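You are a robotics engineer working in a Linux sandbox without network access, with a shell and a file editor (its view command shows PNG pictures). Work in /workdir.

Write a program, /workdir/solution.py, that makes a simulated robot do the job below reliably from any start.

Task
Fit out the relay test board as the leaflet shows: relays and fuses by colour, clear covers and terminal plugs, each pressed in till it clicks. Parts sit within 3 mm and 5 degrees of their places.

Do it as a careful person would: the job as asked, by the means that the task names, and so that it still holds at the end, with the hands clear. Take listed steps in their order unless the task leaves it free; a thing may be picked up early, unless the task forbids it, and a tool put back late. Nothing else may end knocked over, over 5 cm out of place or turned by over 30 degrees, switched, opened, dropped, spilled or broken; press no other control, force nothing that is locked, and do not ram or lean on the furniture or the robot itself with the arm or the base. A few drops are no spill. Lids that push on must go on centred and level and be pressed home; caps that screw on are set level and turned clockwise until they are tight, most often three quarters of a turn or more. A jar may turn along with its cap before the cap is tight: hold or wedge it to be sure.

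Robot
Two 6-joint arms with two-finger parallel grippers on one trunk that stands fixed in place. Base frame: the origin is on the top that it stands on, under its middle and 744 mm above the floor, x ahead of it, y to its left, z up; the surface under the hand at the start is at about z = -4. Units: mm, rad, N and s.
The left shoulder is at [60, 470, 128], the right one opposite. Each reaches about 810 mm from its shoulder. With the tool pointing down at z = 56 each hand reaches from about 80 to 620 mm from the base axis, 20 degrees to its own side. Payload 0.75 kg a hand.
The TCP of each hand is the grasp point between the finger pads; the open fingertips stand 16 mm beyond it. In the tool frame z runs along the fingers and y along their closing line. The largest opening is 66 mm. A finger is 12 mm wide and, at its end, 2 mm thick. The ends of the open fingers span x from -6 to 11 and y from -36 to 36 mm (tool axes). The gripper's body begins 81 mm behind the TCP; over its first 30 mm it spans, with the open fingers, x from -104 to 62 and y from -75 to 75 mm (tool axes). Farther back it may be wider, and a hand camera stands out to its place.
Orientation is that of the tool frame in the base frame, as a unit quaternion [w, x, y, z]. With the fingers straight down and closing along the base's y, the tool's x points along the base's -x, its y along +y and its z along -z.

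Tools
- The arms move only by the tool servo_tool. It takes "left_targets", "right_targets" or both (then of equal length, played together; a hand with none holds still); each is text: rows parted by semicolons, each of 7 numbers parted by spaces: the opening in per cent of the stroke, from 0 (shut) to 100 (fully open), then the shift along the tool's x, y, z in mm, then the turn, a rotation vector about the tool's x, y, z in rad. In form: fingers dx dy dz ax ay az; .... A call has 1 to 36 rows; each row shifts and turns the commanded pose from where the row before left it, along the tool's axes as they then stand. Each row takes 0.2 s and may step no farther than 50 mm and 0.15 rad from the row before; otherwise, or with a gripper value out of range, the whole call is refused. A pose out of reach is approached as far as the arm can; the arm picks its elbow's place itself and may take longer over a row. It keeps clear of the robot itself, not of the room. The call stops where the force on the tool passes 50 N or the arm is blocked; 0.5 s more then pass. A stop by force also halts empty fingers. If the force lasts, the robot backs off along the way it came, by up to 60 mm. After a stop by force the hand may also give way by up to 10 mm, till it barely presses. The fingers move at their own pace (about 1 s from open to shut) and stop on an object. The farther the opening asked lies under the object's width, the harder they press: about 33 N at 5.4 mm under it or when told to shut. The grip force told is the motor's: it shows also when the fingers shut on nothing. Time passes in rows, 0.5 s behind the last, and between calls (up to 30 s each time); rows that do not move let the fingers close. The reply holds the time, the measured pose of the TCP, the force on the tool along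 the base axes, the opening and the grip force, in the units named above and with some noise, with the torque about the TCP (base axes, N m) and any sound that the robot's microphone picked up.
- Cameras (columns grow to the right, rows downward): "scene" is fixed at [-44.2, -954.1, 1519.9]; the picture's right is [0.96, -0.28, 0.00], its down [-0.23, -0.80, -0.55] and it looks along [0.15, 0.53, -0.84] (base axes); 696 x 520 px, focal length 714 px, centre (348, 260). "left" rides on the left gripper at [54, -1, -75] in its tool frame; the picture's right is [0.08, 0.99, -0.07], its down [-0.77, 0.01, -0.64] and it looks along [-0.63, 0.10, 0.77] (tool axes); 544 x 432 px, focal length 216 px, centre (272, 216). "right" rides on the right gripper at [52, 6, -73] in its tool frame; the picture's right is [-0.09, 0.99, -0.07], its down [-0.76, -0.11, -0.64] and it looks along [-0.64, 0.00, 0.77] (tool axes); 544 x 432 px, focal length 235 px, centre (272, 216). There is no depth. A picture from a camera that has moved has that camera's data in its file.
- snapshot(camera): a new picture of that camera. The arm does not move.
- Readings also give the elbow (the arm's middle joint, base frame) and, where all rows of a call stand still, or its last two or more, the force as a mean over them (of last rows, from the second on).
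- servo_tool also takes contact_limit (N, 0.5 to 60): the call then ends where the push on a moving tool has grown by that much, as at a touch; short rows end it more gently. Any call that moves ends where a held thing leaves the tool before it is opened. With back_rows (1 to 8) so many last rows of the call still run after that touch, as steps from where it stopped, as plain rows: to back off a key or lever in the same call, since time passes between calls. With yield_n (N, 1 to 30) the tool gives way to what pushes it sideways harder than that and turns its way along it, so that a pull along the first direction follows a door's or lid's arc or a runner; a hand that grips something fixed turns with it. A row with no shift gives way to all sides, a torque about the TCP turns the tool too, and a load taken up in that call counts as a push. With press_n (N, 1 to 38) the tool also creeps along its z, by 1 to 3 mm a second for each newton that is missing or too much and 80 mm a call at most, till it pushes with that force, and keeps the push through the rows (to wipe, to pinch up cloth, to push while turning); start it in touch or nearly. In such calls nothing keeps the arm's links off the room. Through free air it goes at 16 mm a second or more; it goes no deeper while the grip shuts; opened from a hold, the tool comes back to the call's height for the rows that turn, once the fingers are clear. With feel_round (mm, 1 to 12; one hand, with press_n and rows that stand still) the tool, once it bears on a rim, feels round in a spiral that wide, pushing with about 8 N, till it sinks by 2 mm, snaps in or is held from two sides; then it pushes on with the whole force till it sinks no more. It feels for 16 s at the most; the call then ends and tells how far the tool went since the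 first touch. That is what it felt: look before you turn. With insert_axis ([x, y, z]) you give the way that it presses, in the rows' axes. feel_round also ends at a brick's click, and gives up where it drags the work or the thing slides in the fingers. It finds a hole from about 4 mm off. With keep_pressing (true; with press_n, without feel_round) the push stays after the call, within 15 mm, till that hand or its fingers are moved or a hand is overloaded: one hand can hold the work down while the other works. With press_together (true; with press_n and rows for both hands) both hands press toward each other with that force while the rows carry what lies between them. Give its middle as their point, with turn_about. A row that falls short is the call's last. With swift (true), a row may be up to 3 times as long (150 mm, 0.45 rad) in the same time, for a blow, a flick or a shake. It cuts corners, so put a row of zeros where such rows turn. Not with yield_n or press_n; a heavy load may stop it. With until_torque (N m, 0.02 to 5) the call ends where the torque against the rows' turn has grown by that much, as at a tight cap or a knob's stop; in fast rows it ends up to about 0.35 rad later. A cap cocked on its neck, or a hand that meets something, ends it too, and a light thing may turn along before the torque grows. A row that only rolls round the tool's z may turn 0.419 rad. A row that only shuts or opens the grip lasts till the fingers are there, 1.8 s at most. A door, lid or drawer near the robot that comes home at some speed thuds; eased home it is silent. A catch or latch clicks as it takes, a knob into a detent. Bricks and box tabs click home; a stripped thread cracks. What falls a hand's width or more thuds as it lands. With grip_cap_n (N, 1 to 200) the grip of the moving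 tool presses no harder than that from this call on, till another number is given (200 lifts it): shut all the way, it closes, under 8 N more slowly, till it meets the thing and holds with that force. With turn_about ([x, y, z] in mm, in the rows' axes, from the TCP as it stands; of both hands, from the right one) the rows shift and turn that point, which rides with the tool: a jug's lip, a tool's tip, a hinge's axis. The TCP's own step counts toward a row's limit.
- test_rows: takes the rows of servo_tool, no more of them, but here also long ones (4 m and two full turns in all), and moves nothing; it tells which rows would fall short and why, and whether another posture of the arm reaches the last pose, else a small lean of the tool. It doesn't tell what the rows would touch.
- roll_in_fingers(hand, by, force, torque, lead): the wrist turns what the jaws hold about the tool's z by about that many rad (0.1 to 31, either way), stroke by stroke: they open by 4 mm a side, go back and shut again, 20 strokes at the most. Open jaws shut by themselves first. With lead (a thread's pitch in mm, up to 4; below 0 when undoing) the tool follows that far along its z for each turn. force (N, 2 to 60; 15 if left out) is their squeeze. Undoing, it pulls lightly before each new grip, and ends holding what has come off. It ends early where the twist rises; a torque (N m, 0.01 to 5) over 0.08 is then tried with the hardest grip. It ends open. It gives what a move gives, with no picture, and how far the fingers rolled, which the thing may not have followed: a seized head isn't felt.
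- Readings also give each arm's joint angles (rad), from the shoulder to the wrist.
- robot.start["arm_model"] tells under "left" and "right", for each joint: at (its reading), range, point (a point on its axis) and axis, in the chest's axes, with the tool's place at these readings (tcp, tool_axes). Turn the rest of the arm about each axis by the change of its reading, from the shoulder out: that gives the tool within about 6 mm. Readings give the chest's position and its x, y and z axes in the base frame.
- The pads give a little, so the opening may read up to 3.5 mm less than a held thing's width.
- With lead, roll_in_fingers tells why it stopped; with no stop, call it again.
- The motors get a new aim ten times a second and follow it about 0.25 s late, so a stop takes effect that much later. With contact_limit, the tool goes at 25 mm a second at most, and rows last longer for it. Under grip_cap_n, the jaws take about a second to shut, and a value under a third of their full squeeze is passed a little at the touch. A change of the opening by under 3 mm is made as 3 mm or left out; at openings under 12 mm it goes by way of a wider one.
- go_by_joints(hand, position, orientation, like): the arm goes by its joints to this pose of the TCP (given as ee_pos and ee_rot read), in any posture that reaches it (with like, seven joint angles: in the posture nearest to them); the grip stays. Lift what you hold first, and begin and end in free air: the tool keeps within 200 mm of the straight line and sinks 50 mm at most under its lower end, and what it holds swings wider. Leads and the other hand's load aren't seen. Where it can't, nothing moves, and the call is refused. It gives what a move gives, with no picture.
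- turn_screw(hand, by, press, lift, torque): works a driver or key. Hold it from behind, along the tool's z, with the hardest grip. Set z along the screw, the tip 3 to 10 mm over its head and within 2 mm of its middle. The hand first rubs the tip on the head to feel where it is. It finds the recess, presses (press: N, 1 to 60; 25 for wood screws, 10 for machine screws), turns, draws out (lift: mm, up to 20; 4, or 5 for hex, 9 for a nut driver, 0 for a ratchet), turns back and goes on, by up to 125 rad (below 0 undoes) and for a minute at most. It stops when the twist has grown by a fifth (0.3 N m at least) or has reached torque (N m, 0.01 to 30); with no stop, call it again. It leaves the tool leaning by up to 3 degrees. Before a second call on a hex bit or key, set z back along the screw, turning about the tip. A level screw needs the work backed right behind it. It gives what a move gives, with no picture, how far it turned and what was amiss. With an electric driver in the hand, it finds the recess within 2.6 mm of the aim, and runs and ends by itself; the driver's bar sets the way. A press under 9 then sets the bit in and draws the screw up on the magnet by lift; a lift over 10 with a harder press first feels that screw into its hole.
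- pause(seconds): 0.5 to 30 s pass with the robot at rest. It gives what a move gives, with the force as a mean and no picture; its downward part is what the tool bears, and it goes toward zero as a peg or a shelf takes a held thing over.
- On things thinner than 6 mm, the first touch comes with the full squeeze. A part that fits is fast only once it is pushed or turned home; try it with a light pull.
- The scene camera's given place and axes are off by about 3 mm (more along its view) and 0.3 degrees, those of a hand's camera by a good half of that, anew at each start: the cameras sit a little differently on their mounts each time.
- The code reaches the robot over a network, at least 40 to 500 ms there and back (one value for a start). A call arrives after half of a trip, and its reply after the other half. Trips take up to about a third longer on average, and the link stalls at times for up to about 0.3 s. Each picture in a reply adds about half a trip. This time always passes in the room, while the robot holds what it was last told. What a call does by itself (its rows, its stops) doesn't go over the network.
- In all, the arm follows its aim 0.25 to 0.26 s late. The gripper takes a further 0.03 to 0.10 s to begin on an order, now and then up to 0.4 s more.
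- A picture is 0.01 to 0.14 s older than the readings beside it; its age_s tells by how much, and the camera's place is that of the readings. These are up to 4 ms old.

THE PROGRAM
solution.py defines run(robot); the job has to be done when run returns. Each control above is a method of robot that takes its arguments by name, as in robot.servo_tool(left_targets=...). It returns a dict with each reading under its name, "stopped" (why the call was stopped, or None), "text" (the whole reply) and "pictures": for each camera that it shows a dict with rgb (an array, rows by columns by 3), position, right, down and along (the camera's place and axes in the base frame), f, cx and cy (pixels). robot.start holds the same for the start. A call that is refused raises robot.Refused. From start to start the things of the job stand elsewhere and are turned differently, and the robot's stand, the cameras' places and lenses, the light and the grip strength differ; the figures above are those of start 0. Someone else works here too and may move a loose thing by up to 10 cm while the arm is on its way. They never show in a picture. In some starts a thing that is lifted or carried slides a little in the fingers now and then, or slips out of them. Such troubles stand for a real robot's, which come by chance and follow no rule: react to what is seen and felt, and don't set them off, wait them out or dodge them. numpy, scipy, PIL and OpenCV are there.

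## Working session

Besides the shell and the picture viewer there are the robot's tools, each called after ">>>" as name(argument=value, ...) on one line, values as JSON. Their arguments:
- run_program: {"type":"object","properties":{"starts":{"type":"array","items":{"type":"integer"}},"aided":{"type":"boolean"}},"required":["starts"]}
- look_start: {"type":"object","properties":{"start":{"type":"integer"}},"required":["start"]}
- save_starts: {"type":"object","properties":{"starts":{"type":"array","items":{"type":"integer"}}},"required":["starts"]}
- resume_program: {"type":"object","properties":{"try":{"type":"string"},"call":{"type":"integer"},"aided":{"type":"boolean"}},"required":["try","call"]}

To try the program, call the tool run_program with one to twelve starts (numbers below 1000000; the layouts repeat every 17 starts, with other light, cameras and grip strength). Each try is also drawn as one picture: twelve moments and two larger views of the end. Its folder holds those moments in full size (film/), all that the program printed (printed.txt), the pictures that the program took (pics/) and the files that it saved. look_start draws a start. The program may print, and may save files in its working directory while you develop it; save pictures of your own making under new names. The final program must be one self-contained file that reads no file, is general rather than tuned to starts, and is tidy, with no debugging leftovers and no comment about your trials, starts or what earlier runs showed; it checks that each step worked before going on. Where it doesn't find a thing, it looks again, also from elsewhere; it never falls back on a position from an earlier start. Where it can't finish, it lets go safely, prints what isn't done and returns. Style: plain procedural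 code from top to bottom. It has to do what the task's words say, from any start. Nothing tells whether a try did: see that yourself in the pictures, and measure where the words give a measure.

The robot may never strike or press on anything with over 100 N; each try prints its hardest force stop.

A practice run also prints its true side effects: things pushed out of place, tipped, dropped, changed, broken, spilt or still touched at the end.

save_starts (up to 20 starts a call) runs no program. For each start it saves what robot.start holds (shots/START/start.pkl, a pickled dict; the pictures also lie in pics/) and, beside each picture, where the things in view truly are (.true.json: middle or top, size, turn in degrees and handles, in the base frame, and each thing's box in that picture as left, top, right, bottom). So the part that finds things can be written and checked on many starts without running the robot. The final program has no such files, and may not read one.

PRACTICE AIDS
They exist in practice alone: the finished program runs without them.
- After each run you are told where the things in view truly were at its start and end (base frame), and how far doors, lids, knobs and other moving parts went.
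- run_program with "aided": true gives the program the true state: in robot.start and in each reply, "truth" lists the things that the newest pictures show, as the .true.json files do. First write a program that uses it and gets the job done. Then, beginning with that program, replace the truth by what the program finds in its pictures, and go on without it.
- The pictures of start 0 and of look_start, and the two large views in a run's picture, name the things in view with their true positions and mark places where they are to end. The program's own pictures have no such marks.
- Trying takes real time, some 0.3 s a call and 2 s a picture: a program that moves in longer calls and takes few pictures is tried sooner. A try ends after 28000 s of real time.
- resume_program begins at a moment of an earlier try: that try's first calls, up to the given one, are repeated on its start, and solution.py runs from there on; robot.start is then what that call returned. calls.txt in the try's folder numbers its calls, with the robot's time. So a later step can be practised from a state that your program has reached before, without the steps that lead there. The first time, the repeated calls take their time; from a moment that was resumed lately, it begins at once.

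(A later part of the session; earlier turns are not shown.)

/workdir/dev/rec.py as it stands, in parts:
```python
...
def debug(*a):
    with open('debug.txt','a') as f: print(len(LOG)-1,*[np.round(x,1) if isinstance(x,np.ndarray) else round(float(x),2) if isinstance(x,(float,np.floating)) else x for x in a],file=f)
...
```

>>> run_program(starts=[1,2,4], aided=true)

```text
start 1: the program ran to its end; ended at 5039 s after 2132 calls; force stops 3, the hardest at 51 N; side effects: none; picture: runs/013_start1/film.png
truly, at the start (base frame, mm): blue relay middle [222.0, 404.0, 15.0], turned 131.0 degrees; yellow relay middle [259.0, 349.0, 15.0], turned -52.0 degrees; yellow relay middle [236.0, 282.0, 15.0], turned 0.0 degrees; blue relay middle [208.0, 235.0, 15.0], turned -148.0 degrees; relay cover middle [348.0, 389.0, 15.0], turned 122.0 degrees; relay cover middle [320.0, 332.0, 15.0], turned -126.0 degrees; relay cover middle [300.0, 283.0, 15.0], turned 30.0 degrees; relay cover middle [318.0, 218.0, 15.0], turned -31.0 degrees; red fuse middle [269.0, -247.0, 13.0], turned -87.0 degrees; red fuse middle [272.0, -300.0, 13.0], turned -87.0 degrees; blue fuse middle [266.0, -195.0, 13.0], turned -87.0 degrees; red fuse middle [275.0, -353.0, 13.0], turned -87.0 degrees; terminal plug middle [172.0, -200.0, 9.0], turned -87.0 degrees; terminal plug middle [175.0, -253.0, 9.0], turned -87.0 degrees; terminal plug middle [178.0, -306.0, 9.0], turned -87.0 degrees; terminal plug middle [181.0, -358.0, 9.0], turned -87.0 degrees
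truly, at the end (base frame, mm): blue relay middle [236.0, 397.0, 15.0], turned 131.0 degrees; yellow relay middle [218.0, 231.0, 12.0], turned 87.0 degrees; yellow relay middle [298.0, -3.0, 35.0], turned -96.0 degrees; blue relay middle [294.0, -56.0, 36.0], turned -93.0 degrees; relay cover middle [345.0, 362.0, 15.0], turned 122.0 degrees; relay cover middle [329.0, 318.0, 15.0], turned -129.0 degrees; relay cover middle [310.0, 273.0, 15.0], turned 28.0 degrees; relay cover middle [294.0, -56.0, 41.0], turned -93.0 degrees; red fuse middle [258.0, 53.0, 29.0], turned -94.0 degrees; red fuse middle [251.0, -53.0, 29.0], turned -93.0 degrees; blue fuse middle [255.0, 0.0, 29.0], turned -91.0 degrees; red fuse middle [261.0, 106.0, 29.0], turned 89.0 degrees; terminal plug middle [170.0, -199.0, 9.0], turned -86.0 degrees; terminal plug middle [174.0, -252.0, 9.0], turned -86.0 degrees; terminal plug middle [177.0, -305.0, 9.0], turned -86.0 degrees; terminal plug middle [180.0, -358.0, 9.0], turned -86.0 degrees
Not fitted: blue relay 1, yellow relay 2, clear cover 1, clear cover 2, clear cover 3, green plug 1, green plug 2, green plug 3, green plug 4

start 2: the program ran to its end; ended at 1162 s after 605 calls; force stops 1, the hardest at 50 N; side effects: none; picture: runs/013_start2/film.png
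truly, at the start (base frame, mm): blue relay middle [329.0, 369.0, 19.0], turned 166.0 degrees; yellow relay middle [320.0, 314.0, 19.0], turned 35.0 degrees; yellow relay middle [284.0, 256.0, 19.0], turned 10.0 degrees; blue relay middle [272.0, 209.0, 19.0], turned 156.0 degrees; relay cover middle [410.0, 368.0, 19.0], turned 100.0 degrees; relay cover middle [369.0, 312.0, 19.0], turned -81.0 degrees; relay cover middle [375.0, 253.0, 19.0], turned 98.0 degrees; relay cover middle [366.0, 185.0, 19.0], turned -60.0 degrees; red fuse middle [189.0, -188.0, 16.0], turned -73.0 degrees; red fuse middle [203.0, -236.0, 16.0], turned -73.0 degrees; blue fuse middle [174.0, -140.0, 16.0], turned -73.0 degrees; red fuse middle [218.0, -283.0, 16.0], turned -73.0 degrees; terminal plug middle [89.0, -167.0, 13.0], turned -73.0 degrees; terminal plug middle [104.0, -214.0, 13.0], turned -73.0 degrees; terminal plug middle [140.0, -263.0, 12.0], turned -82.0 degrees; terminal plug middle [154.0, -302.0, 12.0], turned -66.0 degrees
truly, at the end (base frame, mm): blue relay middle [333.0, 369.0, 19.0], turned 166.0 degrees; yellow relay middle [299.0, 41.0, 37.0], turned -99.0 degrees; yellow relay middle [291.0, -8.0, 37.0], turned -99.0 degrees; blue relay middle [274.0, 208.0, 19.0], turned 156.0 degrees; relay cover middle [307.0, 91.0, 43.0], turned 81.0 degrees; relay cover middle [299.0, 42.0, 43.0], turned -100.0 degrees; relay cover middle [283.0, -57.0, 43.0], turned 81.0 degrees; relay cover middle [291.0, -8.0, 43.0], turned -99.0 degrees; red fuse middle [267.0, 98.0, 31.0], turned -100.0 degrees; red fuse middle [243.0, -50.0, 32.0], turned -98.0 degrees; blue fuse middle [251.0, -1.0, 31.0], turned -100.0 degrees; red fuse middle [259.0, 48.0, 32.0], turned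 -99.0 degrees; terminal plug middle [207.0, -45.0, 28.0], turned -100.0 degrees; terminal plug middle [223.0, 54.0, 28.0], turned -99.0 degrees; terminal plug middle [215.0, 4.0, 28.0], turned -99.0 degrees; terminal plug middle [231.0, 103.0, 28.0], turned -100.0 degrees
Not fitted: blue relay 1, blue relay 4

start 4: the program ran to its end; ended at 2495 s after 1294 calls; force stops 2, the hardest at 50 N; side effects: none; picture: runs/013_start4/film.png
truly, at the start (base frame, mm): blue relay middle [216.0, 287.0, 14.0], turned 146.0 degrees; yellow relay middle [186.0, 184.0, 14.0], turned -91.0 degrees; yellow relay middle [192.0, 238.0, 14.0], turned -110.0 degrees; blue relay middle [201.0, 359.0, 14.0], turned -102.0 degrees; relay cover middle [275.0, 346.0, 14.0], turned 2.0 degrees; relay cover middle [281.0, 285.0, 14.0], turned 159.0 degrees; relay cover middle [279.0, 226.0, 14.0], turned 178.0 degrees; relay cover middle [278.0, 171.0, 14.0], turned 162.0 degrees; red fuse middle [295.0, -265.0, 11.0], turned -99.0 degrees; red fuse middle [286.0, -319.0, 11.0], turned -99.0 degrees; blue fuse middle [303.0, -212.0, 11.0], turned -99.0 degrees; red fuse middle [278.0, -372.0, 11.0], turned -99.0 degrees; terminal plug middle [209.0, -197.0, 8.0], turned -99.0 degrees; terminal plug middle [220.0, -250.0, 8.0], turned -105.0 degrees; terminal plug middle [192.0, -304.0, 8.0], turned -99.0 degrees; terminal plug middle [183.0, -357.0, 8.0], turned -99.0 degrees
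truly, at the end (base frame, mm): blue relay middle [214.0, 292.0, 14.0], turned 150.0 degrees; yellow relay middle [272.0, -56.0, 34.0], turned -95.0 degrees; yellow relay middle [277.0, -2.0, 34.0], turned -95.0 degrees; blue relay middle [268.0, -110.0, 34.0], turned -95.0 degrees; relay cover middle [282.0, 51.0, 40.0], turned -95.0 degrees; relay cover middle [259.0, 257.0, 14.0], turned 158.0 degrees; relay cover middle [272.0, -56.0, 40.0], turned 85.0 degrees; relay cover middle [268.0, -110.0, 41.0], turned 84.0 degrees; red fuse middle [238.0, 55.0, 28.0], turned -95.0 degrees; red fuse middle [233.0, 1.0, 28.0], turned -95.0 degrees; blue fuse middle [229.0, -52.0, 27.0], turned -97.0 degrees; red fuse middle [224.0, -106.0, 28.0], turned -93.0 degrees; terminal plug middle [200.0, 59.0, 24.0], turned -96.0 degrees; terminal plug middle [85.0, -118.0, -1.0], turned -45.0 degrees; terminal plug middle [185.0, -102.0, 24.0], turned -95.0 degrees; terminal plug middle [104.0, -193.0, 3.0], turned 87.0 degrees
Not fitted: blue relay 1, clear cover 2, green plug 2, green plug 3
```

```bash
cd /workdir && grep -v "^[0-9]*    board" runs/013_start2/debug.txt | cut -c1-200 | head -120; tail -1 runs/013_start*/debug.txt
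```

```text
0 travel left [200. 380. 275.] [315, 631, 633, 635, 638, 642]
1 travel right [ 200. -380.  275.] [630, 948, 949, 1004, 1111, 1325]
2 travel left [180. 290. 255.] [105, 421, 423, 425, 428, 432]
4 travel left [410. 340. 255.] [420, 736, 738, 740, 743, 747]
6 travel left [400. 200. 255.] [788, 1104, 1106, 1108, 1111, 1115]
8 travel left [230. 110. 255.] [315, 631, 633, 635, 638, 642]
10 travel left [270. 130. 255.] [1260, 1577, 1578, 1580, 1583, 1587]
12 travel left [300. 280. 255.] [630, 947, 948, 950, 953, 957]
14 travel left [200. 380. 275.] [210, 526, 528, 530, 533, 537]
15 travel right [ 180. -290.  255.] [105, 421, 423, 425, 428, 432]
17 travel right [ 410. -340.  255.] [420, 736, 790, 898, 1113, 1340]
19 travel right [ 400. -200.  255.] [788, 1104, 1158, 1265, 1320, 1482]
21 travel right [ 230. -110.  255.] [315, 631, 633, 635, 638, 642]
23 travel right [ 270. -130.  255.] [1260, 1577, 1578, 1580, 1583, 1587]
25 travel right [ 300. -280.  255.] [630, 947, 948, 950, 953, 957]
27 spot 0.43 221.02
27 calibrate [253.2  11.   11.9  -7.3   0.9] [-0.  -0.   0.1  1.9  1.3  0.5] [-0. -0.  0.  0. -0.  0.] 0.16
27 spot 0.48 323.71
27 calibrate [251.4  19.8  13.7  -9.3   0.9] [ 0.   0.2 -0.2  1.8  1.5 -1.5] [ 0.  0. -0. -0. -0.  0.] 1.34
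27 spot 0.5 220.11
27 calibrate [253.8  17.1  12.8  -9.    0.9] [-0.1  0.4 -0.5  1.8  1.5 -1.3] [ 0.1  0.2  0.7 -1.9  1.2 -2. ] 1.41
27 spot 0.55 376.99
27 calibrate [255.7  18.3  12.4  -8.8   0.9] [-0.2  0.4 -0.4  1.7  1.4 -1.2] [ 0.5  0.   0.3 -2.4  1.2 -1.8] 1.55
27 stock 16 [('cover', 4, 1.7), ('cover', 5, 1.66), ('cover', 2, 1.65), ('cover', 3, 1.63), ('cover', 1, 1.46), ('plug', 2, 1.36), ('plug', 2, 1.34), ('fuse', 3, 1.29), ('plug', 2, 1.27), ('plug', 2, 
27 travel right [197.3   9.1 138.5] [0]
29 study 0.63 799.17
29 calibrate [255.4  19.3  13.6  -8.9   0.9] [-0.3  0.3 -0.4  1.7  1.5 -1.3] [ 0.7  0.1  0.2 -2.4  1.3 -1.3] 1.53
29 travel right [272.6  -3.4 106.3] [0]
31 study 0.63 836.75
31 calibrate [254.9  19.4  14.3  -8.9   0.9] [-0.3  0.3 -0.4  1.7  1.5 -1.3] [ 0.8  0.1  0.1 -2.4  1.4 -1.2] 1.51
31 travel right [257.9  12.8  98.7] [0]
33 study 0.61 649.7
33 calibrate [255.1  19.7  14.   -8.9   0.9] [-0.3  0.3 -0.4  1.7  1.5 -1.4] [ 0.8  0.1  0.1 -2.4  1.4 -1.3] 1.53
33 travel right [254.9 -28.8  94.7] [0]
35 study 0.64 612.78
35 calibrate [254.6  20.   15.1  -9.    0.9] [-0.3  0.2 -0.4  1.7  1.6 -1.4] [ 0.8  0.3 -0.2 -2.3  1.7 -1.2] 2.16
35 travel right [ 200. -380.  275.] [0]
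36 travel left [196.3  38.4 140. ] [0]
38 study 0.48 552.99
38 calibrate [255.   20.   13.8  -9.    0.9] [-0.4  0.2 -0.2  1.9  1.5 -1.6] [ 0.8  0.5 -0.2 -2.3  1.6 -1.3] 2.26
38 travel left [272.3  27.8 107.6] [0]
40 study 0.55 721.45
40 calibrate [254.8  20.4  13.9  -9.    0.9] [-0.4  0.3 -0.1  1.9  1.4 -1.6] [ 0.8  0.5 -0.3 -2.3  1.6 -1.2] 2.29
40 travel left [249.7  29.4  98.9] [0]
42 study 0.54 575.07
42 calibrate [254.9  20.3  13.8  -9.    0.9] [-0.5  0.3 -0.   1.9  1.4 -1.7] [ 0.8  0.5 -0.3 -2.3  1.6 -1.2] 2.31
42 travel left [276.5  58.6  95.9] [0]
44 study 0.55 504.53
44 calibrate [254.7  20.3  13.9  -9.    0.9] [-0.5  0.3 -0.1  1.9  1.4 -1.6] [ 0.8  0.5 -0.3 -2.3  1.6 -1.2] 2.32
44 labels [-293.2  356.4  370.3 -283.2  172.9  162.5 -224.9  149.9]
44 stock 16 [('cover', 4, 1.71), ('cover', 5, 1.66), ('cover', 2, 1.66), ('cover', 3, 1.62), ('cover', 1, 1.38), ('plug', 2, 1.37), ('plug', 2, 1.34), ('fuse', 3, 1.31), ('plug', 2, 1.27), ('plug', 2,
44 === fill blue relay 4 T:rel 272 209 19 y-114 t0
44 travel left [265.7 182.4 121.1] [0]
46 travel left [230.  194.1 180. ] [0]
48 === fill blue relay 4 T:rel 272 209 19 y-114 t0
48 travel left [268.  182.9 118.4] [0]
50 travel left [232.  194.6 180. ] [0]
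52 travel left [279.2 170.6 180. ] [0]
54 travel left [164.4 238.4 180. ] [0]
56 === fill blue relay 4 T:rel 272 209 19 y-114 t0
56 travel left [269.  183.5 117.8] [0]
58 travel left [233.3 195.1 180. ] [0]
60 === fill blue relay 4 T:rel 272 209 19 y-114 t0
60 travel left [267.5 183.1 118.9] [0]
62 travel left [231.7 194.7 180. ] [0]
64 travel left [278.9 170.8 180. ] [0]
66 travel left [164.4 238.4 180. ] [0]
68 === fill blue relay 4 T:rel 272 209 19 y-114 t0
68 travel left [269.2 183.7 116.1] [0]
70 travel left [233.5 195.4 180. ] [0]
72 === fill blue relay 4 T:rel 272 209 19 y-114 t0
72 travel left [267.8 183.6 118.4] [0]
74 travel left [231.8 195.2 180. ] [0]
76 === fill blue relay 1 T:rel 272 209 19 y-114 t0
76 travel left [267.7 183.  118.5] [0]
78 travel left [231.8 194.7 180. ] [0]
80 === fill blue relay 1 T:rel 272 209 19 y-114 t0
80 travel left [268.2 182.8 118.7] [0]
82 travel left [232.3 194.5 180. ] [0]
84 === fill blue relay 1 T:rel 272 209 19 y-114 t0
84 travel left [267.9 183.9 118.6] [0]
86 travel left [231.6 195.5 180. ] [0]
88 travel left [278.8 171.5 180. ] [0]
90 travel left [164.4 238.4 180. ] [0]
92 === fill blue relay 1 T:rel 272 209 19 y-114 t0
92 travel left [271.3 182.7 114. ] [0]
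94 travel left [235.5 194.4 180. ] [0]
96 === fill blue relay 1 T:rel 272 209 19 y-114 t0
96 travel left [268.  183.  119.2] [0]
98 travel left [231.9 194.6 180. ] [0]
100 travel left [279.1 170.6 180. ] [0]
102 travel left [164.4 238.4 180. ] [0]
104 === fill blue relay 1 T:rel 272 209 19 y-114 t0
104 travel left [270.6 182.8 115.2] [0]
106 travel left [235.2 194.5 180. ] [0]
108 === fill yellow relay 3 T:rel 284 256 19 y100 t0
108 travel left [293.3 234.1 118.1] [0]
110 plan 0.0 ('left', (0, 0)) (3.995743261515339e-05, 35.467369850926794) (0.0, 35.467369850926794) seat 1
110 travel left [279.2 254.5  94.7] [0]
113 near 28.14 0.52 1.04 [-0.  -0.4 -0.9] [ 0.6 -0.6 -1.1] [ 1.  -1.2  4.5] T:rel 284 256 19 y100 t0
115 near 0 0.5 1.09 [-0.   0.3  0.3] [ 0.1 -0.5 -1.4] [ 0.7 -1.2  4.3] T:rel 284 256 19 y100 t0
116 grip 19.0 22.47
118 held 0.45 [ 0.1  0.  -3.2  0.1  0.   0. ] T:rel 284 256 81 y99 t0
118 travel left [285.3  -9.8 113.6] [0]
121 gauge [-0.9  0.1  8.8  0.8  0.8  0.1] q 0.36 held [ 0.7  0.1 -0.2  0.   0.2  0.1] F [-0.3 -0.3  3. ] False T:rel 290 -8 46 y-9 t1
123 gauge [-0.1  0.3  4.6 -0.1 -0.8 -0.4] q 0.37 held [ 0.4  0.1 -0.2  0.2 -0.6  0.3] F [ 4.2 -9.8  2.2] False T:rel 290 -7 42 y-10 t2
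124   ! None ['heard: snap']
124 press 12 [-3.8  7.  20. ] [-0.1 -0.5 -0.3] True 19.0
126 gauge [ 0.   0.  -0.2  0.1 -0.7 -0.2] q 0.38 held [ 0.4  0.  -0.2  0.2 -0.5  0. ] F [-3.7  6.3 -2.6] True T:rel 290 -8 37 y-10 t2
131 check 0.45 [-0.   0.2  0.3  0.4 -1.  -0.1] T:rel 290 -8 37 y-10 t2
131 === fill yellow relay 2 T:rel 320 314 19 y125 t0
131 travel left [295.  323.9 120.6] [0]
133 plan 1.54 ('left', (0, 12)) (1.1778893449641223, 35.467369850926794) (0.3599999999999993, 35.467369850926794) seat 1
133 travel left [314.  311.2  91.8] [0]
136 near 28.52 0.56 1.15 [-0.8  2.4  0.2] [ 0.2 -3.1 -1.3] [0.6 0.7 4.3] T:rel 320 314 19 y125 t0
138 near 0 0.52 1.07 [ 0.4 -0.5  0.1] [-1.1 -0.  -0.1] [ 0.8 -1.   4.2] T:rel 320 314 19 y125 t0
139 grip 19.0 22.47
141 held 0.48 [ 0.9  0.1 -0.7  0.1  0.1  0.1] T:rel 318 313 82 y125 t0
141 travel left [296.3  39.  112.6] [0]
144 gauge [ 0.7  0.9  9.7  0.7 -0.   0.2] q 0.38 held [ 0.7  0.1 -0.4  0.   0.4  0.1] F [ 1.9 -1.5  3.1] False T:rel 300 42 47 y-9 t1tail: option used in invalid context -- 1
```

View /workdir/runs/013_start2/film.png

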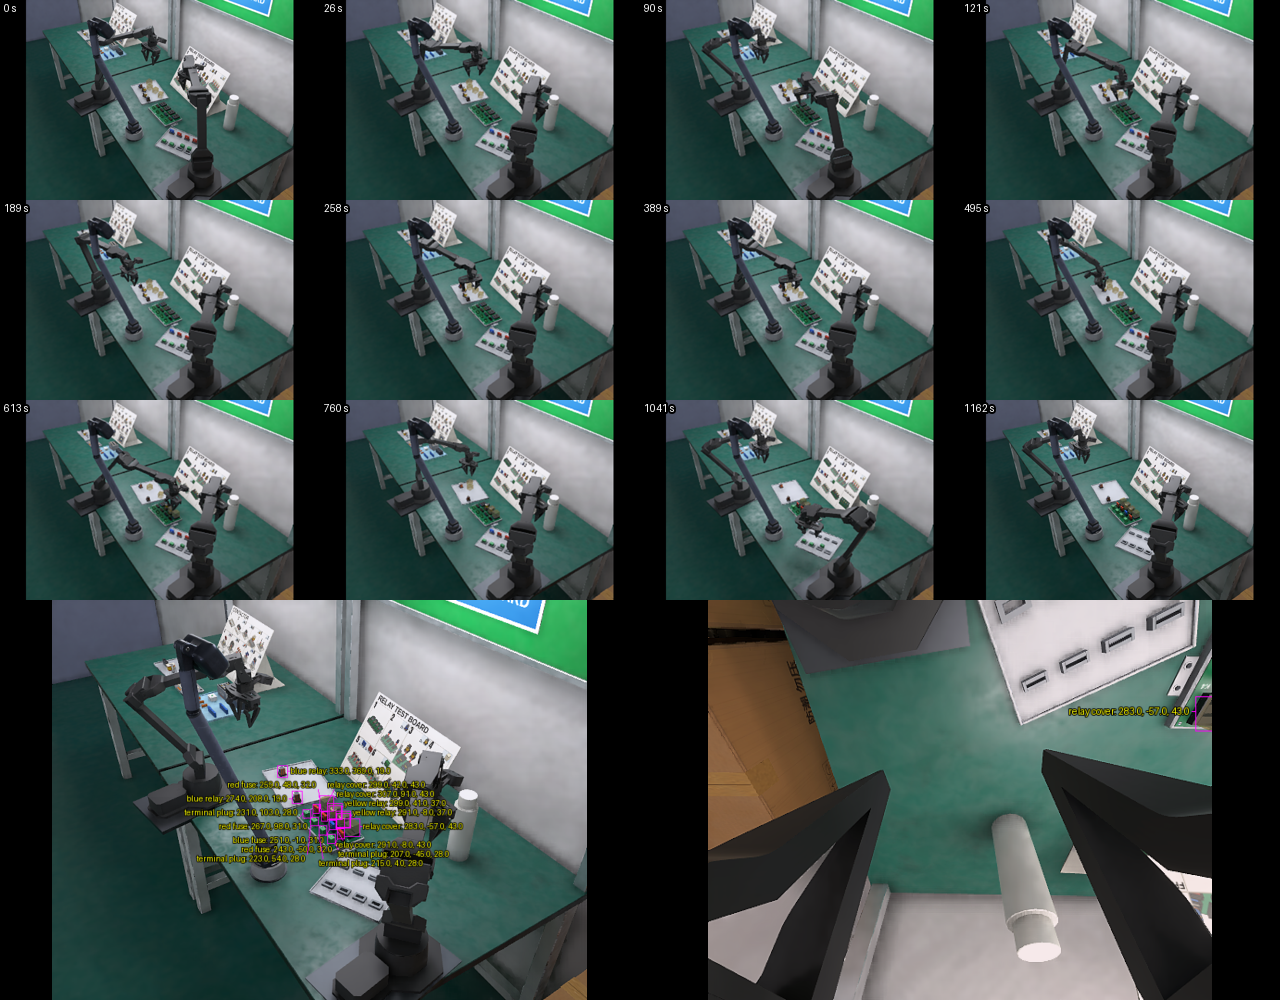

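```bash
cd /workdir && for s in 1 2 4; do tail -n1 runs/013_start$s/debug.txt; ls runs/013_start$s/pics | wc -l; done; grep -v "^[0-9]*    board\|travel" runs/013_start2/debug.txt | cut -c1-190 | sed -n '55,125p'
```

```text
2132 end 4995.03 1395.03
1470
605 end 1107.78 308.4
448
1294 end 2325.98 384.74
918
138 near 0 0.52 1.07 [ 0.4 -0.5  0.1] [-1.1 -0.  -0.1] [ 0.8 -1.   4.2] T:rel 320 314 19 y125 t0
139 grip 19.0 22.47
141 held 0.48 [ 0.9  0.1 -0.7  0.1  0.1  0.1] T:rel 318 313 82 y125 t0
144 gauge [ 0.7  0.9  9.7  0.7 -0.   0.2] q 0.38 held [ 0.7  0.1 -0.4  0.   0.4  0.1] F [ 1.9 -1.5  3.1] False T:rel 300 42 47 y-9 t1
146 gauge [-0.3 -0.6  3.8 -0.   2.1  0.3] q 0.34 held [ 1.6  0.  -0.2  0.3  2.7 -0.2] F [ 2.1 -4.4 11.2] False T:rel 299 41 41 y-10 t1
147 press 12 [-5.8  8.5 19.6] [-0.9 -0.2  1.3] False 19.0
148   ! None ['heard: snap']
148 press 24 [-3.3  7.  30.9] [-1.1 -0.  -2.1] True 19.0
150 gauge [-0.2 -0.2 -0.9  0.3  0.6 -0.1] q 0.37 held [ 1.   0.1 -1.   0.2  0.7  0.2] F [-3.6  5.6 -3. ] True T:rel 299 41 37 y-9 t0
155 check 0.55 [-0.5 -0.1  1.   0.3  0.4 -0.3] T:rel 299 41 37 y-9 t0
155 === fill clear cover 4 T:cov 375 253 19 y-172 t0
157 plan 0.77 ('left', (0, -12)) (0.41037378962525395, 43.26217163594221) (0.3599999999999993, 43.26217163594221) seat 2
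160 near 25.18 0.73 1.65 [-0.3 -0.6  2.2] [-0.7  0.4 -1.8] [ 0.8 -1.8  4.1] T:cov 375 253 19 y-172 t0
162 near 0 0.7 1.65 [ 0.2  0.2 -0. ] [-0.7 -0.5 -0.1] [ 1.9 -0.8  4.6] T:cov 375 253 19 y-172 t0
163 grip 28.9 30.26
165 held 0.76 [-0.9  0.2 -1.2 -0.1  1.2 -0.1] T:cov 374 252 81 y-172 t0
168 gauge [ 0.7  1.9 31.   1.   0.5 -0. ] q 0.76 held [ 0.3  0.1 -1.2  0.1  1.6 -0.1] F [  7.2 -22.1   0.2] False T:cov 283 -56 74 y171 t1
171 gauge [ 0.7  0.3 23.2  0.3 -0.2  0. ] q 0.74 held [ 0.4  0.1 -1.3 -0.   1.5 -0.1] F [ 2.8 -8.1 -2.9] False T:cov 283 -57 66 y171 t1
173 gauge [-0.1 -0.4  1.8  0.3 -0.3  0.1] q 0.73 held [ 0.6  0.1 -1.5  0.1  1.5  0. ] F [ 1.1 -1.6  3.8] False T:cov 282 -58 45 y171 t1
174   ! None ['heard: snap']
174 press 12 [-5.8 11.5 17.8] [ 0.9  0.7 -0.3] True 28.9
176 gauge [ 0.1 -0.1 -0.2 -0.1  0.5  0.1] q 0.76 held [ 1.  -0.1 -1.7  0.5  2.4 -0. ] F [-0.7  4.1  0.5] True T:cov 283 -57 43 y171 t0
181 check 0.64 [ 0.2  0.  -0.4  0.   0.6 -0.2] T:cov 283 -57 43 y171 t0
181 === fill clear cover 3 T:cov 410 368 19 y-170 t0
183 plan 0.9 ('left', (0, 0)) (0.002499857417845624, 43.26217163594221) (0.8999251592995966, 43.26217163594221) seat 2
186 near 25.22 0.71 1.59 [-0.6 -0.3  1.1] [ 0.8  0.1 -3.2] [1.7 0.  4.5] T:cov 410 368 19 y-170 t0
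188 near 0 0.68 1.56 [-0.4 -0.3  0.1] [-0.  -0.6 -1.6] [1.6 0.4 3.3] T:cov 410 368 19 y-170 t0
189 grip 28.9 30.26
191 held 0.74 [ 0.1  0.  -2.7  0.2  0.4  0.3] T:cov 410 366 81 y-170 t0
194 gauge [-0.2  0.9 31.7  0.6  0.7 -0.2] q 0.6 held [ 0.6  0.  -0.7  0.2  1.1  0.3] F [  9.  -16.7   0.9] False T:cov 290 -7 75 y171 t1
197 gauge [ 1.  -0.1 22.5  0.4 -0.5  0.4] q 0.59 held [ 0.6  0.1 -0.8  0.1  0.9  0.1] F [  7.1 -14.1  -0.8] False T:cov 291 -8 65 y171 t1
199 gauge [ 0.3 -0.4  3.5  0.4 -0.1 -0.2] q 0.6 held [ 0.9  0.3 -1.1 -0.2  1.1  0.1] F [ 1.4 -5.4  4.4] False T:cov 291 -8 46 y170 t1
200 press 12 [-7.3 13.5 18.3] [-0.6  0.5 -1.9] False 28.9
201 press 24 [ 2.4 -6.8 22.2] [-1.   0.9 -2.5] False 28.9
202 press 34 [-5.8 12.2 26.4] [-1.   0.9 -2.5] False 28.9
203 press 42 [-5.3 12.3 37.1] [-1.   0.9 -2.5] False 28.9
205 gauge [ 0.1 -0.5  0.8  0.3  0.9 -0.6] q 0.65 held [ 1.3 -0.  -1.3  0.5  2.   0.3] F [-0.9  0.8  3.1] False T:cov 291 -8 43 y170 t0
207 gauge [ 1.7 -0.6 31.8  0.7 -0.3  0.2] q 0.6 held [ 0.7 -0.1 -0.7  0.6  1.4  0.3] F [ 0.6 -1.8 -6.2] False T:cov 292 -9 75 y171 t1
210 gauge [ 0.7  0.5 23.3  0.3  0.1  0.1] q 0.64 held [ 0.9 -0.  -1.   0.4  1.6 -0. ] F [ 1.  -2.6 -4.3] False T:cov 291 -7 66 y171 t1
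212 gauge [ 0.3 -0.7  3.7  0.5  0.4 -0.1] q 0.65 held [ 1.3  0.  -1.3  0.5  2.   0.2] F [ 1.1 -2.3  9.7] False T:cov 291 -9 46 y171 t1
213 press 12 [-6.6 13.4 18.3] [ 0.  -0.1 -0.3] False 28.9
214 press 24 [ 1.2 -2.7 21.6] [ 0.1 -0.3 -0.1] False 28.9
215 press 34 [-1.1  3.2 30.3] [-0.  -0.  -0.2] False 28.9
216 press 42 [-4.2 10.9 33.6] [-0.  -0.  -0.2] False 29.2
218 gauge [ 0.5  0.  -0.3  0.7 -0.1  0. ] q 0.56 held [ 1.   0.2 -1.4  0.4  1.5  0. ] F [-2.4  5.3 -0.1] False T:cov 291 -8 43 y171 t0
220 gauge [ 0.6 -0.3 31.   0.6  0.6 -0.1] q 0.62 held [ 0.8 -0.2 -1.   0.9  1.7  0.1] F [ 0.2 -1.9 -6. ] False T:cov 291 -8 74 y171 t0
223 gauge [ 1.1 -1.2 25.4 -0.   0.8  0.2] q 0.6 held [ 1.5 -0.2 -1.2  0.9  3.1  0.1] F [  5.6 -10.6  -1.5] False T:cov 292 -9 68 y171 t1
225 gauge [ 0.1 -0.3  2.4  0.1 -0.6  0.1] q 0.62 held [ 1.5 -0.1 -1.4  0.9  2.6  0.1] F [-0.3 -2.9  4.1] False T:cov 291 -8 45 y171 t2
226 press 12 [-6.1 13.2 17.4] [ 0.2 -0.2 -0.2] False 29.2
227 press 24 [-2.1  6.3 20.4] [ 0.2 -0.5  0.6] False 29.2
228 press 34 [-7.4 20.4 39.1] [ 0.2 -0.5  0.6] False 29.2
229   ! stopped in row 7 (left hand): the force on the tool passed its limit at 50 N (the readings are from after the stop); the commanded pose is now the measured one ['stops so far: 1, the
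229 press 42 [ 3.7 -9.2  6.4] [ 0.8  0.1 -0.2] False 29.2
230   ! None ['stops so far: 1, the hardest at 50 N']
231 gauge [ 0.3  0.3 -0.3  0.3  0.5  0.2] q 0.58 held [ 1.9 -0.1 -1.7  0.8  3.7 -0.1] F [ 3.2 -8.8  5.5] False T:cov 291 -8 42 y171 t0
232   ! None ['stops so far: 1, the hardest at 50 N']
233   ! None ['stops so far: 1, the hardest at 50 N']
234   ! None ['stops so far: 1, the hardest at 50 N']
235   ! None ['stops so far: 1, the hardest at 50 N']
236   ! None ['stops so far: 1, the hardest at 50 N']
237   ! None ['stops so far: 1, the hardest at 50 N']
238   ! None ['stops so far: 1, the hardest at 50 N']
238 === fill clear cover 3 T:cov 366 185 19 y30 t0
239   ! None ['stops so far: 1, the hardest at 50 N']
240 plan 0.9 ('left', (0, 0)) (0.0032850197790150705, 43.26217163594221) (0.8999251592995966, 43.26217163594221) seat 2
241   ! None ['stops so far: 1, the hardest at 50 N']
242   ! None ['stops so far: 1, the hardest at 50 N']
243 near 25.23 0.69 1.54 [-0.8 -0.3  0.3] [ 0.5 -0.4 -1.4] [ 1.3 -0.6  4. ] T:cov 367 185 19 y30 t0
244   ! None ['stops so far: 1, the hardest at 50 N']
245 near 0 0.66 1.49 [ 0.2 -0.7  0.8] [-1.  -0.3 -0.3] [ 1.1 -1.3  3.8] T:cov 367 185 19 y30 t0
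246   ! None ['stops so far: 1, the hardest at 50 N']
```

```bash
cd /workdir && cat > dev/lg.sh <<'E'
#!/bin/bash
# lg.sh RUN from to [pattern]
awk -v a=$2 -v b=$3 '$1>=a && $1<=b' /workdir/runs/$1/debug.txt | grep -v "^[0-9]*    board\|travel\|None \['stops so far[^']*'\]$" | sed "s/'stops so far[^']*',* *//; s/  */ /g; s/\[ /[/g; s/ \]/]/g; s/\([0-9]\)\.\([] ]\)/\1\2/g; s/\(\.[0-9]\)[0-9]\{3,\}/\1/g; s/-0\([] ]\)/0\1/g" | grep -E "${4:-.}" | cut -c1-170
E
chmod +x dev/lg.sh; dev/lg.sh 013_start2 246 605 'fill|press|heard|check|gauge|holes|grip' | sed 's/held \[[^]]*\]//'
```

```text
246 grip 28.9 30.26
251 gauge [0.3 0.8 32.3 0.6 -0.2 0.3] q 0.6  F [8 -17.4 0.4] False T:cov 290 -7 76 y-9 t1
253 gauge [0.9 0.6 25.6 0.1 1.2 0] q 0.59  F [6.1 -15.1 0.4] False T:cov 292 -7 69 y-9 t1
255 gauge [0 -0.3 1.3 0.6 -0.4 0.1] q 0.62  F [0.8 -1.5 4.7] False T:cov 291 -8 44 y-9 t2
256 ! None ['heard: snap',]
256 press 12 [-6.4 14.7 17.8] [-0.9 0 0.1] True 28.9
258 gauge [-0.3 0 0 0.2 1 0.2] q 0.62  F [-6.5 14.4 -5.5] True T:cov 291 -8 43 y-9 t0
263 check 0.57 [0.1 0.1 0.1 0 0.2 0.2] T:cov 291 -8 43 y-9 t0
263 === fill clear cover 2 T:cov 410 365 19 y-170 t0
275 grip 28.9 30.26
280 gauge [1.8 0.5 33.9 0.6 0.3 0.2] q 0.58  F [1.2 -1.4 4] False T:cov 300 42 77 y171 t1
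282 gauge [2 -0.6 26.3 0.4 -0.2 -0.1] q 0.6  F [6.5 -11.4 0.5] False T:cov 300 41 70 y171 t1
284 gauge [-0.4 0 0.2 0.4 0.3 -0.2] q 0.55  F [0.8 -1.6 3.5] False T:cov 298 42 43 y171 t1
285 press 12 [-0.3 0.5 16.5] [-0.3 0.1 -0.3] False 28.9
286 press 24 [-6.4 11.3 26.7] [-0.9 -0.5 -0.9] False 28.9
287 press 34 [1.2 -4.6 34.3] [0 0 -0.9] False 28.9
288 press 42 [2 -4.3 42.5] [-1 -0.2 -1.3] False 28.9
290 gauge [-1.3 0.3 -0.1 0.5 2.5 -0.2] q 0.57  F [-1 0.8 -1.3] False T:cov 298 42 43 y171 t0
292 gauge [1.4 1.2 34.4 0 -2.6 0] q 0.58  F [0.4 -1.9 -6.1] False T:cov 299 43 77 y171 t3
294 gauge [0.1 1.6 23.4 0.8 0.1 -0.1] q 0.61  F [-5.8 12.4 -1.4] False T:cov 299 43 67 y171 t1
296 gauge [0.2 0.2 1.2 0.4 0.9 -0.2] q 0.61  F [0.1 -2.3 3.7] False T:cov 299 42 44 y170 t1
297 press 12 [-0.4 -1.3 23.3] [-0.5 -0.7 -0.2] False 28.9
298 press 24 [1.3 -2.2 20.7] [-0.1 0.1 -0.7] False 28.9
299 press 34 [-8.9 16.1 37.3] [-0.6 -0.6 -0.2] False 28.9
300 press 42 [-3 4.3 37.9] [-0.6 -0.6 -0.2] False 28.9
302 gauge [0.6 0.5 -0.4 0.5 0.4 -0.2] q 0.57  F [-0.8 1.4 0.1] False T:cov 299 42 43 y170 t0
304 gauge [0.8 -0.4 33.4 0.2 0 0] q 0.6  F [1.3 -0.5 -5.6] False T:cov 299 41 76 y170 t0
306 gauge [0.8 -0.4 25.5 0.2 0.5 -0.2] q 0.62  F [1 -1.1 4.6] False T:cov 299 41 69 y170 t1
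308 gauge [-0.3 -0.2 2 0.1 1 -0.2] q 0.62  F [1.1 -1.5 3.6] False T:cov 299 41 45 y171 t1
309 press 12 [-3.2 5.6 18.4] [-0.7 0 -0.6] False 28.9
310 press 24 [-6 10.8 30.8] [-0.6 -0.9 -0.8] False 28.9
311 press 34 [1.2 -2.1 30.6] [-0.6 -0.9 -0.8] False 28.9
312 press 42 [3.7 -9 42.8] [-0.7 -0.9 -1] False 28.9
314 gauge [-0.5 0.1 -0.2 0.4 2 -0.1] q 0.66  F [-2 3 1.1] False T:cov 299 41 43 y171 t0
321 === fill clear cover 2 T:cov 370 312 19 y9 t0
329 grip 28.9 30.26
334 gauge [0.7 1.9 33.4 1.1 1.3 0.1] q 0.56  F [0.2 -1.7 3.6] False T:cov 300 43 77 y-9 t1
336 gauge [1.4 0.8 23.5 0.5 -1.6 0.2] q 0.59  F [7.4 -13.3 -1.5] False T:cov 299 42 67 y-9 t2
338 gauge [0.1 0.3 1.8 0.5 -0.8 -0.5] q 0.57  F [0.5 -1.7 5] False T:cov 299 42 44 y-10 t1
339 ! None ['heard: snap',]
339 press 12 [-2.4 4.7 19.3] [-0.3 -0.3 0.3] True 28.9
341 gauge [-0.3 0.3 0.5 0.8 -0.9 -0.3] q 0.63  F [3 -3.9 1.2] True T:cov 299 41 43 y-10 t0
346 check 0.53 [-3.4 0.6 2.1 0.5 5.5 0.2] T:cov 299 42 43 y-10 t0
346 === fill clear cover 1 T:cov 411 363 19 y-169 t0
358 grip 28.9 30.26
363 gauge [-1.3 0.2 35 0.8 0.1 0.4] q 0.6  F [0.4 -2 3.4] False T:cov 305 91 78 y171 t1
365 gauge [0.6 0.9 25.3 0.6 0.5 -0.1] q 0.61  F [-0.1 -1.4 5.4] False T:cov 307 92 69 y171 t1
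367 gauge [-2.9 0.3 2.4 0.6 5.3 -0.4] q 0.6  F [1.6 -1.6 3.1] False T:cov 306 91 45 y171 t1
369 gauge [3.4 0.6 8 -0.2 -6 0.3] q 0.63  F [6.8 -10.7 -1.4] False T:cov 308 92 51 y171 t6
371 gauge [0.1 2 6.8 0.6 0.9 -0.4] q 0.62  F [-5.7 9.2 -0.5] False T:cov 307 93 50 y170 t1
374 gauge [-0.5 0.5 2.3 0.4 -0.5 0] q 0.58  F [2.4 -2.7 -3.8] False T:cov 306 91 45 y171 t2
375 ! None ['heard: snap',]
375 press 12 [-2.1 2.7 18.3] [0.4 0.1 -1.4] True 28.9
377 gauge [0.1 0 -0.4 0 0.2 -0.2] q 0.54  F [0.2 -1.6 1.6] True T:cov 307 91 43 y171 t1
382 check 0.57 [-1.2 0.1 0.1 0 2.4 0.1] T:cov 307 91 43 y171 t0
382 === fill blue fuse 3 T:fus 174 -140 16 y17 t0
395 grip 25.8 26.59
400 gauge [-1.6 0.7 13.7 -0.3 4.9 0.2] q 0.43  F [0.5 0.5 2.5] False T:fus 249 0 47 y-10 t2
402 gauge [1 0.5 13.5 0.2 -4.1 0.4] q 0.41  F [5.3 12.8 -0.7] False T:fus 250 -1 46 y-10 t4
404 gauge [2.3 -0.4 12.8 0 0 -0.3] q 0.45  F [-3.9 -10.6 -0.5] False T:fus 252 -2 46 y-10 t1
406 gauge [0.9 0.6 7.1 -0.1 -1.1 -0.3] q 0.42  F [0.5 -0.1 4.5] False T:fus 250 -1 39 y-10 t1
407 ! None ['heard: snap',]
407 press 12 [-2.9 -7.9 16.7] [0.2 0.1 -1] True 25.8
409 gauge [4.4 0.1 -1.3 -0.5 -7.2 -0.1] q 0.41  F [-0.1 -2.1 -0.4] True T:fus 250 -1 31 y-10 t1
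411 gauge [-1.9 0 -1.4 -0.3 12.3 -0.3] q 0.42  F [-0.3 -4.9 10.4] True T:fus 252 -1 31 y-10 t6
416 check 0.56 [-0.2 -0.1 0.3 -1.1 0.2 -0.2] T:fus 251 -1 31 y-10 t1
416 === fill red fuse 1 T:fus 188 -187 16 y18 t0
424 grip 7.1 8.25
429 gauge [0.3 0.6 13.2 -0.9 -0.1 -2] q 0.27  F [-2.7 -7 -0.2] False T:fus 267 98 43 y-11 t1
431 gauge [0.1 1.3 8.9 -0.3 -0.2 0.6] q 0.27  F [5 13.8 3.1] False T:fus 267 99 39 y-9 t1
434 gauge [1 1.7 9.9 0.7 0.6 -0.2] q 0.33  F [1.2 4.5 -2.1] False T:fus 267 98 40 y-10 t2
437 gauge [0.6 0.3 5.4 -0.3 0.4 -1.4] q 0.33  F [-1.4 -3.6 2.5] False T:fus 267 98 36 y-10 t2
438 ! None ['heard: snap',]
438 press 12 [1 1.9 24.3] [-0.3 0.5 1.4] True 7.1
440 gauge [0.4 0.5 0.5 -0.8 -0.3 -0.8] q 0.29  F [-2.5 -6.2 -0.8] True T:fus 267 98 31 y-10 t1
445 check 0.61 [0.2 0.5 0.8 -0.5 0 -1.7] T:fus 267 98 31 y-10 t1
445 === fill red fuse 2 T:fus 218 -282 16 y18 t0
453 grip 25.8 26.59
458 gauge [-0.4 -0.8 12.8 -0.4 1 0.3] q 0.45  F [0.6 0.9 3.3] False T:fus 257 48 46 y-9 t1
460 gauge [1 -0.5 5.6 -0.2 -0.4 -0.2] q 0.45  F [6.7 16.6 2.2] False T:fus 259 48 38 y-9 t0
461 ! None ['heard: snap',]
461 press 12 [-3.9 -10.4 18.7] [0.3 -0.4 -1.7] True 25.8
463 gauge [6.7 -0.7 -1.8 -0.7 -10 -0.1] q 0.35  F [3.4 8.3 7.8] True T:fus 259 48 31 y-9 t1
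465 gauge [2.2 -0.6 -1.3 -0.6 5.2 -0.2] q 0.32  F [-3.9 -11.7 10] True T:fus 260 47 32 y-9 t10
470 check 0.59 [-0.2 0.1 0.9 -0.6 0.7 0.4] T:fus 259 48 32 y-9 t1
470 === fill red fuse 4 T:fus 203 -235 16 y18 t0
478 grip 25.8 26.59
483 gauge [-0.3 -0.2 13.5 -0.2 0.5 0] q 0.41  F [-0.4 -0.1 3.9] False T:fus 241 -51 46 y-9 t1
485 gauge [0.5 0.1 6.1 -0.5 -4.2 0.1] q 0.39  F [1.1 1.8 5.1] False T:fus 242 -50 38 y-9 t4
486 ! None ['heard: snap',]
486 press 12 [-3 -7 18.8] [-0.1 -0.2 -0.4] True 25.8
488 gauge [5.9 0 -1.3 -0.4 -12.4 0] q 0.32  F [-1.2 -2.8 -4.6] True T:fus 242 -50 31 y-9 t4
490 gauge [-2.6 0 -1.5 0.1 15 -0.3] q 0.38  F [-2.6 -5.4 9.5] True T:fus 244 -51 31 y-9 t8
495 check 0.47 [-0.2 0.2 0.9 -0.8 0.2 0.8] T:fus 243 -50 32 y-8 t1
495 === fill green plug 1 T:plu 154 -301 12 y24 t4
497 holes -0.52 -0.12 -0.49
503 grip 14.6 15.22
508 gauge [2 -1 12.1 0.2 0.1 0.9] q 0.36  F [5.3 19.1 -1.3] False T:plu 233 101 41 y-9 t2
511 gauge [0 2.3 4.5 -0.4 0.1 -0.3] q 0.35  F [-0.5 0 0.4] False T:plu 231 104 34 y-10 t1
512 ! None ['heard: snap',]
512 press 12 [-4.8 -15.6 18.6] [0.2 -0.7 -1.4] True 14.6
514 gauge [-0.6 0.4 -0.9 -2.2 0 -1.4] q 0.37  F [-2.7 -8.8 -0.7] True T:plu 231 103 28 y-10 t0
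519 check 0.58 [-0.8 -0.2 -0.3 -1.2 0 -0.8] T:plu 231 103 28 y-10 t0
519 === fill green plug 2 T:plu 103 -214 13 y18 t3
521 holes -0.52 -0.08 -0.47
527 grip 21.1 22.01
532 gauge [5 0 15.8 -0.7 -17 -0.1] q 0.46  F [0.5 0.3 3.4] False T:plu 220 55 46 y-9 t2
534 gauge [-6.2 0.8 18.6 -0.3 17.3 -0.4] q 0.48  F [-5.6 -14.8 -1.9] False T:plu 221 55 47 y-9 t15
536 gauge [-2.6 0 12.9 -0.2 0.6 0.7] q 0.45  F [4.7 18.3 -0.9] False T:plu 220 54 42 y-9 t2
539 gauge [-0.9 -0.2 6.9 0 0.1 -0.1] q 0.45  F [4.4 15.1 -0.6] False T:plu 222 54 36 y-10 t3
541 ! None ['heard: snap',]
542 gauge [-0.3 -0.2 -1.2 -0.2 1.1 -0.3] q 0.5  F [-3.6 -8.6 -1.1] True T:plu 223 54 28 y-9 t2
544 gauge [-0.7 -0.2 -1 -0.3 1.8 -0.4] q 0.54  F [-1.6 -7.7 0] True T:plu 223 54 28 y-9 t2
549 check 0.57 [-0.8 0.3 0 0.8 0.4 0.6] T:plu 223 54 28 y-9 t0
549 === fill green plug 3 T:plu 139 -263 12 y8 t6
551 holes -0.54 -0.13 -0.51
557 grip 21.1 22.01
562 gauge [-1.4 -0.4 16.9 0.2 0.6 0.1] q 0.44  F [0.5 0.3 3.2] False T:plu 213 4 46 y-9 t2
564 gauge [-0.3 -1.3 5.6 -0.9 -0.2 -0.1] q 0.46  F [-1.9 -5 1.6] False T:plu 214 4 35 y-9 t3
567 gauge [1.7 0.2 2.2 -0.4 -6.2 0.4] q 0.49  F [3.7 8.8 -2.6] False T:plu 215 5 31 y-9 t3
568 ! None ['heard: snap',]
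568 press 12 [-2.6 -11 19.6] [0.6 -0.6 -0.9] True 21.1
570 gauge [-0.4 -0.3 -1.2 -0.7 1.4 -0.1] q 0.5  F [-1.1 -6.4 0.8] True T:plu 215 4 28 y-9 t2
575 check 0.56 [-0.7 0.3 0.4 0.6 -0.2 0.7] T:plu 215 4 28 y-9 t0
575 === fill green plug 4 T:plu 88 -167 13 y18 t4
577 holes -0.51 -0.1 -0.49
583 grip 21.1 22.01
588 gauge [-1.8 0.5 18 -0.1 0.7 0.6] q 0.48  F [0.6 0.2 2.8] False T:plu 205 -44 47 y-9 t2
590 gauge [0.6 -0.4 6.8 0 -0.1 -0.4] q 0.45  F [0.4 -0.4 2.8] False T:plu 207 -45 36 y-10 t3
593 gauge [0.2 0.1 -0.7 -0.3 0 -0.1] q 0.47  F [2 4.9 3] False T:plu 207 -45 29 y-9 t3
594 press 12 [-1.8 -5.6 1.1] [-0.4 -0.3 -0.8] False 21.1
595 ! None ['heard: snap',]
595 press 24 [3 5.5 16.1] [0 -0.2 -1.6] True 21.1
597 gauge [-0.5 -0.2 -1.2 -0.5 2 -0.5] q 0.53  F [-1.3 -5.7 -2.3] True T:plu 207 -45 28 y-10 t1
602 check 0.56 [-0.7 0.5 0.2 0.9 -0.2 -0.1] T:plu 207 -45 28 y-10 t0
```

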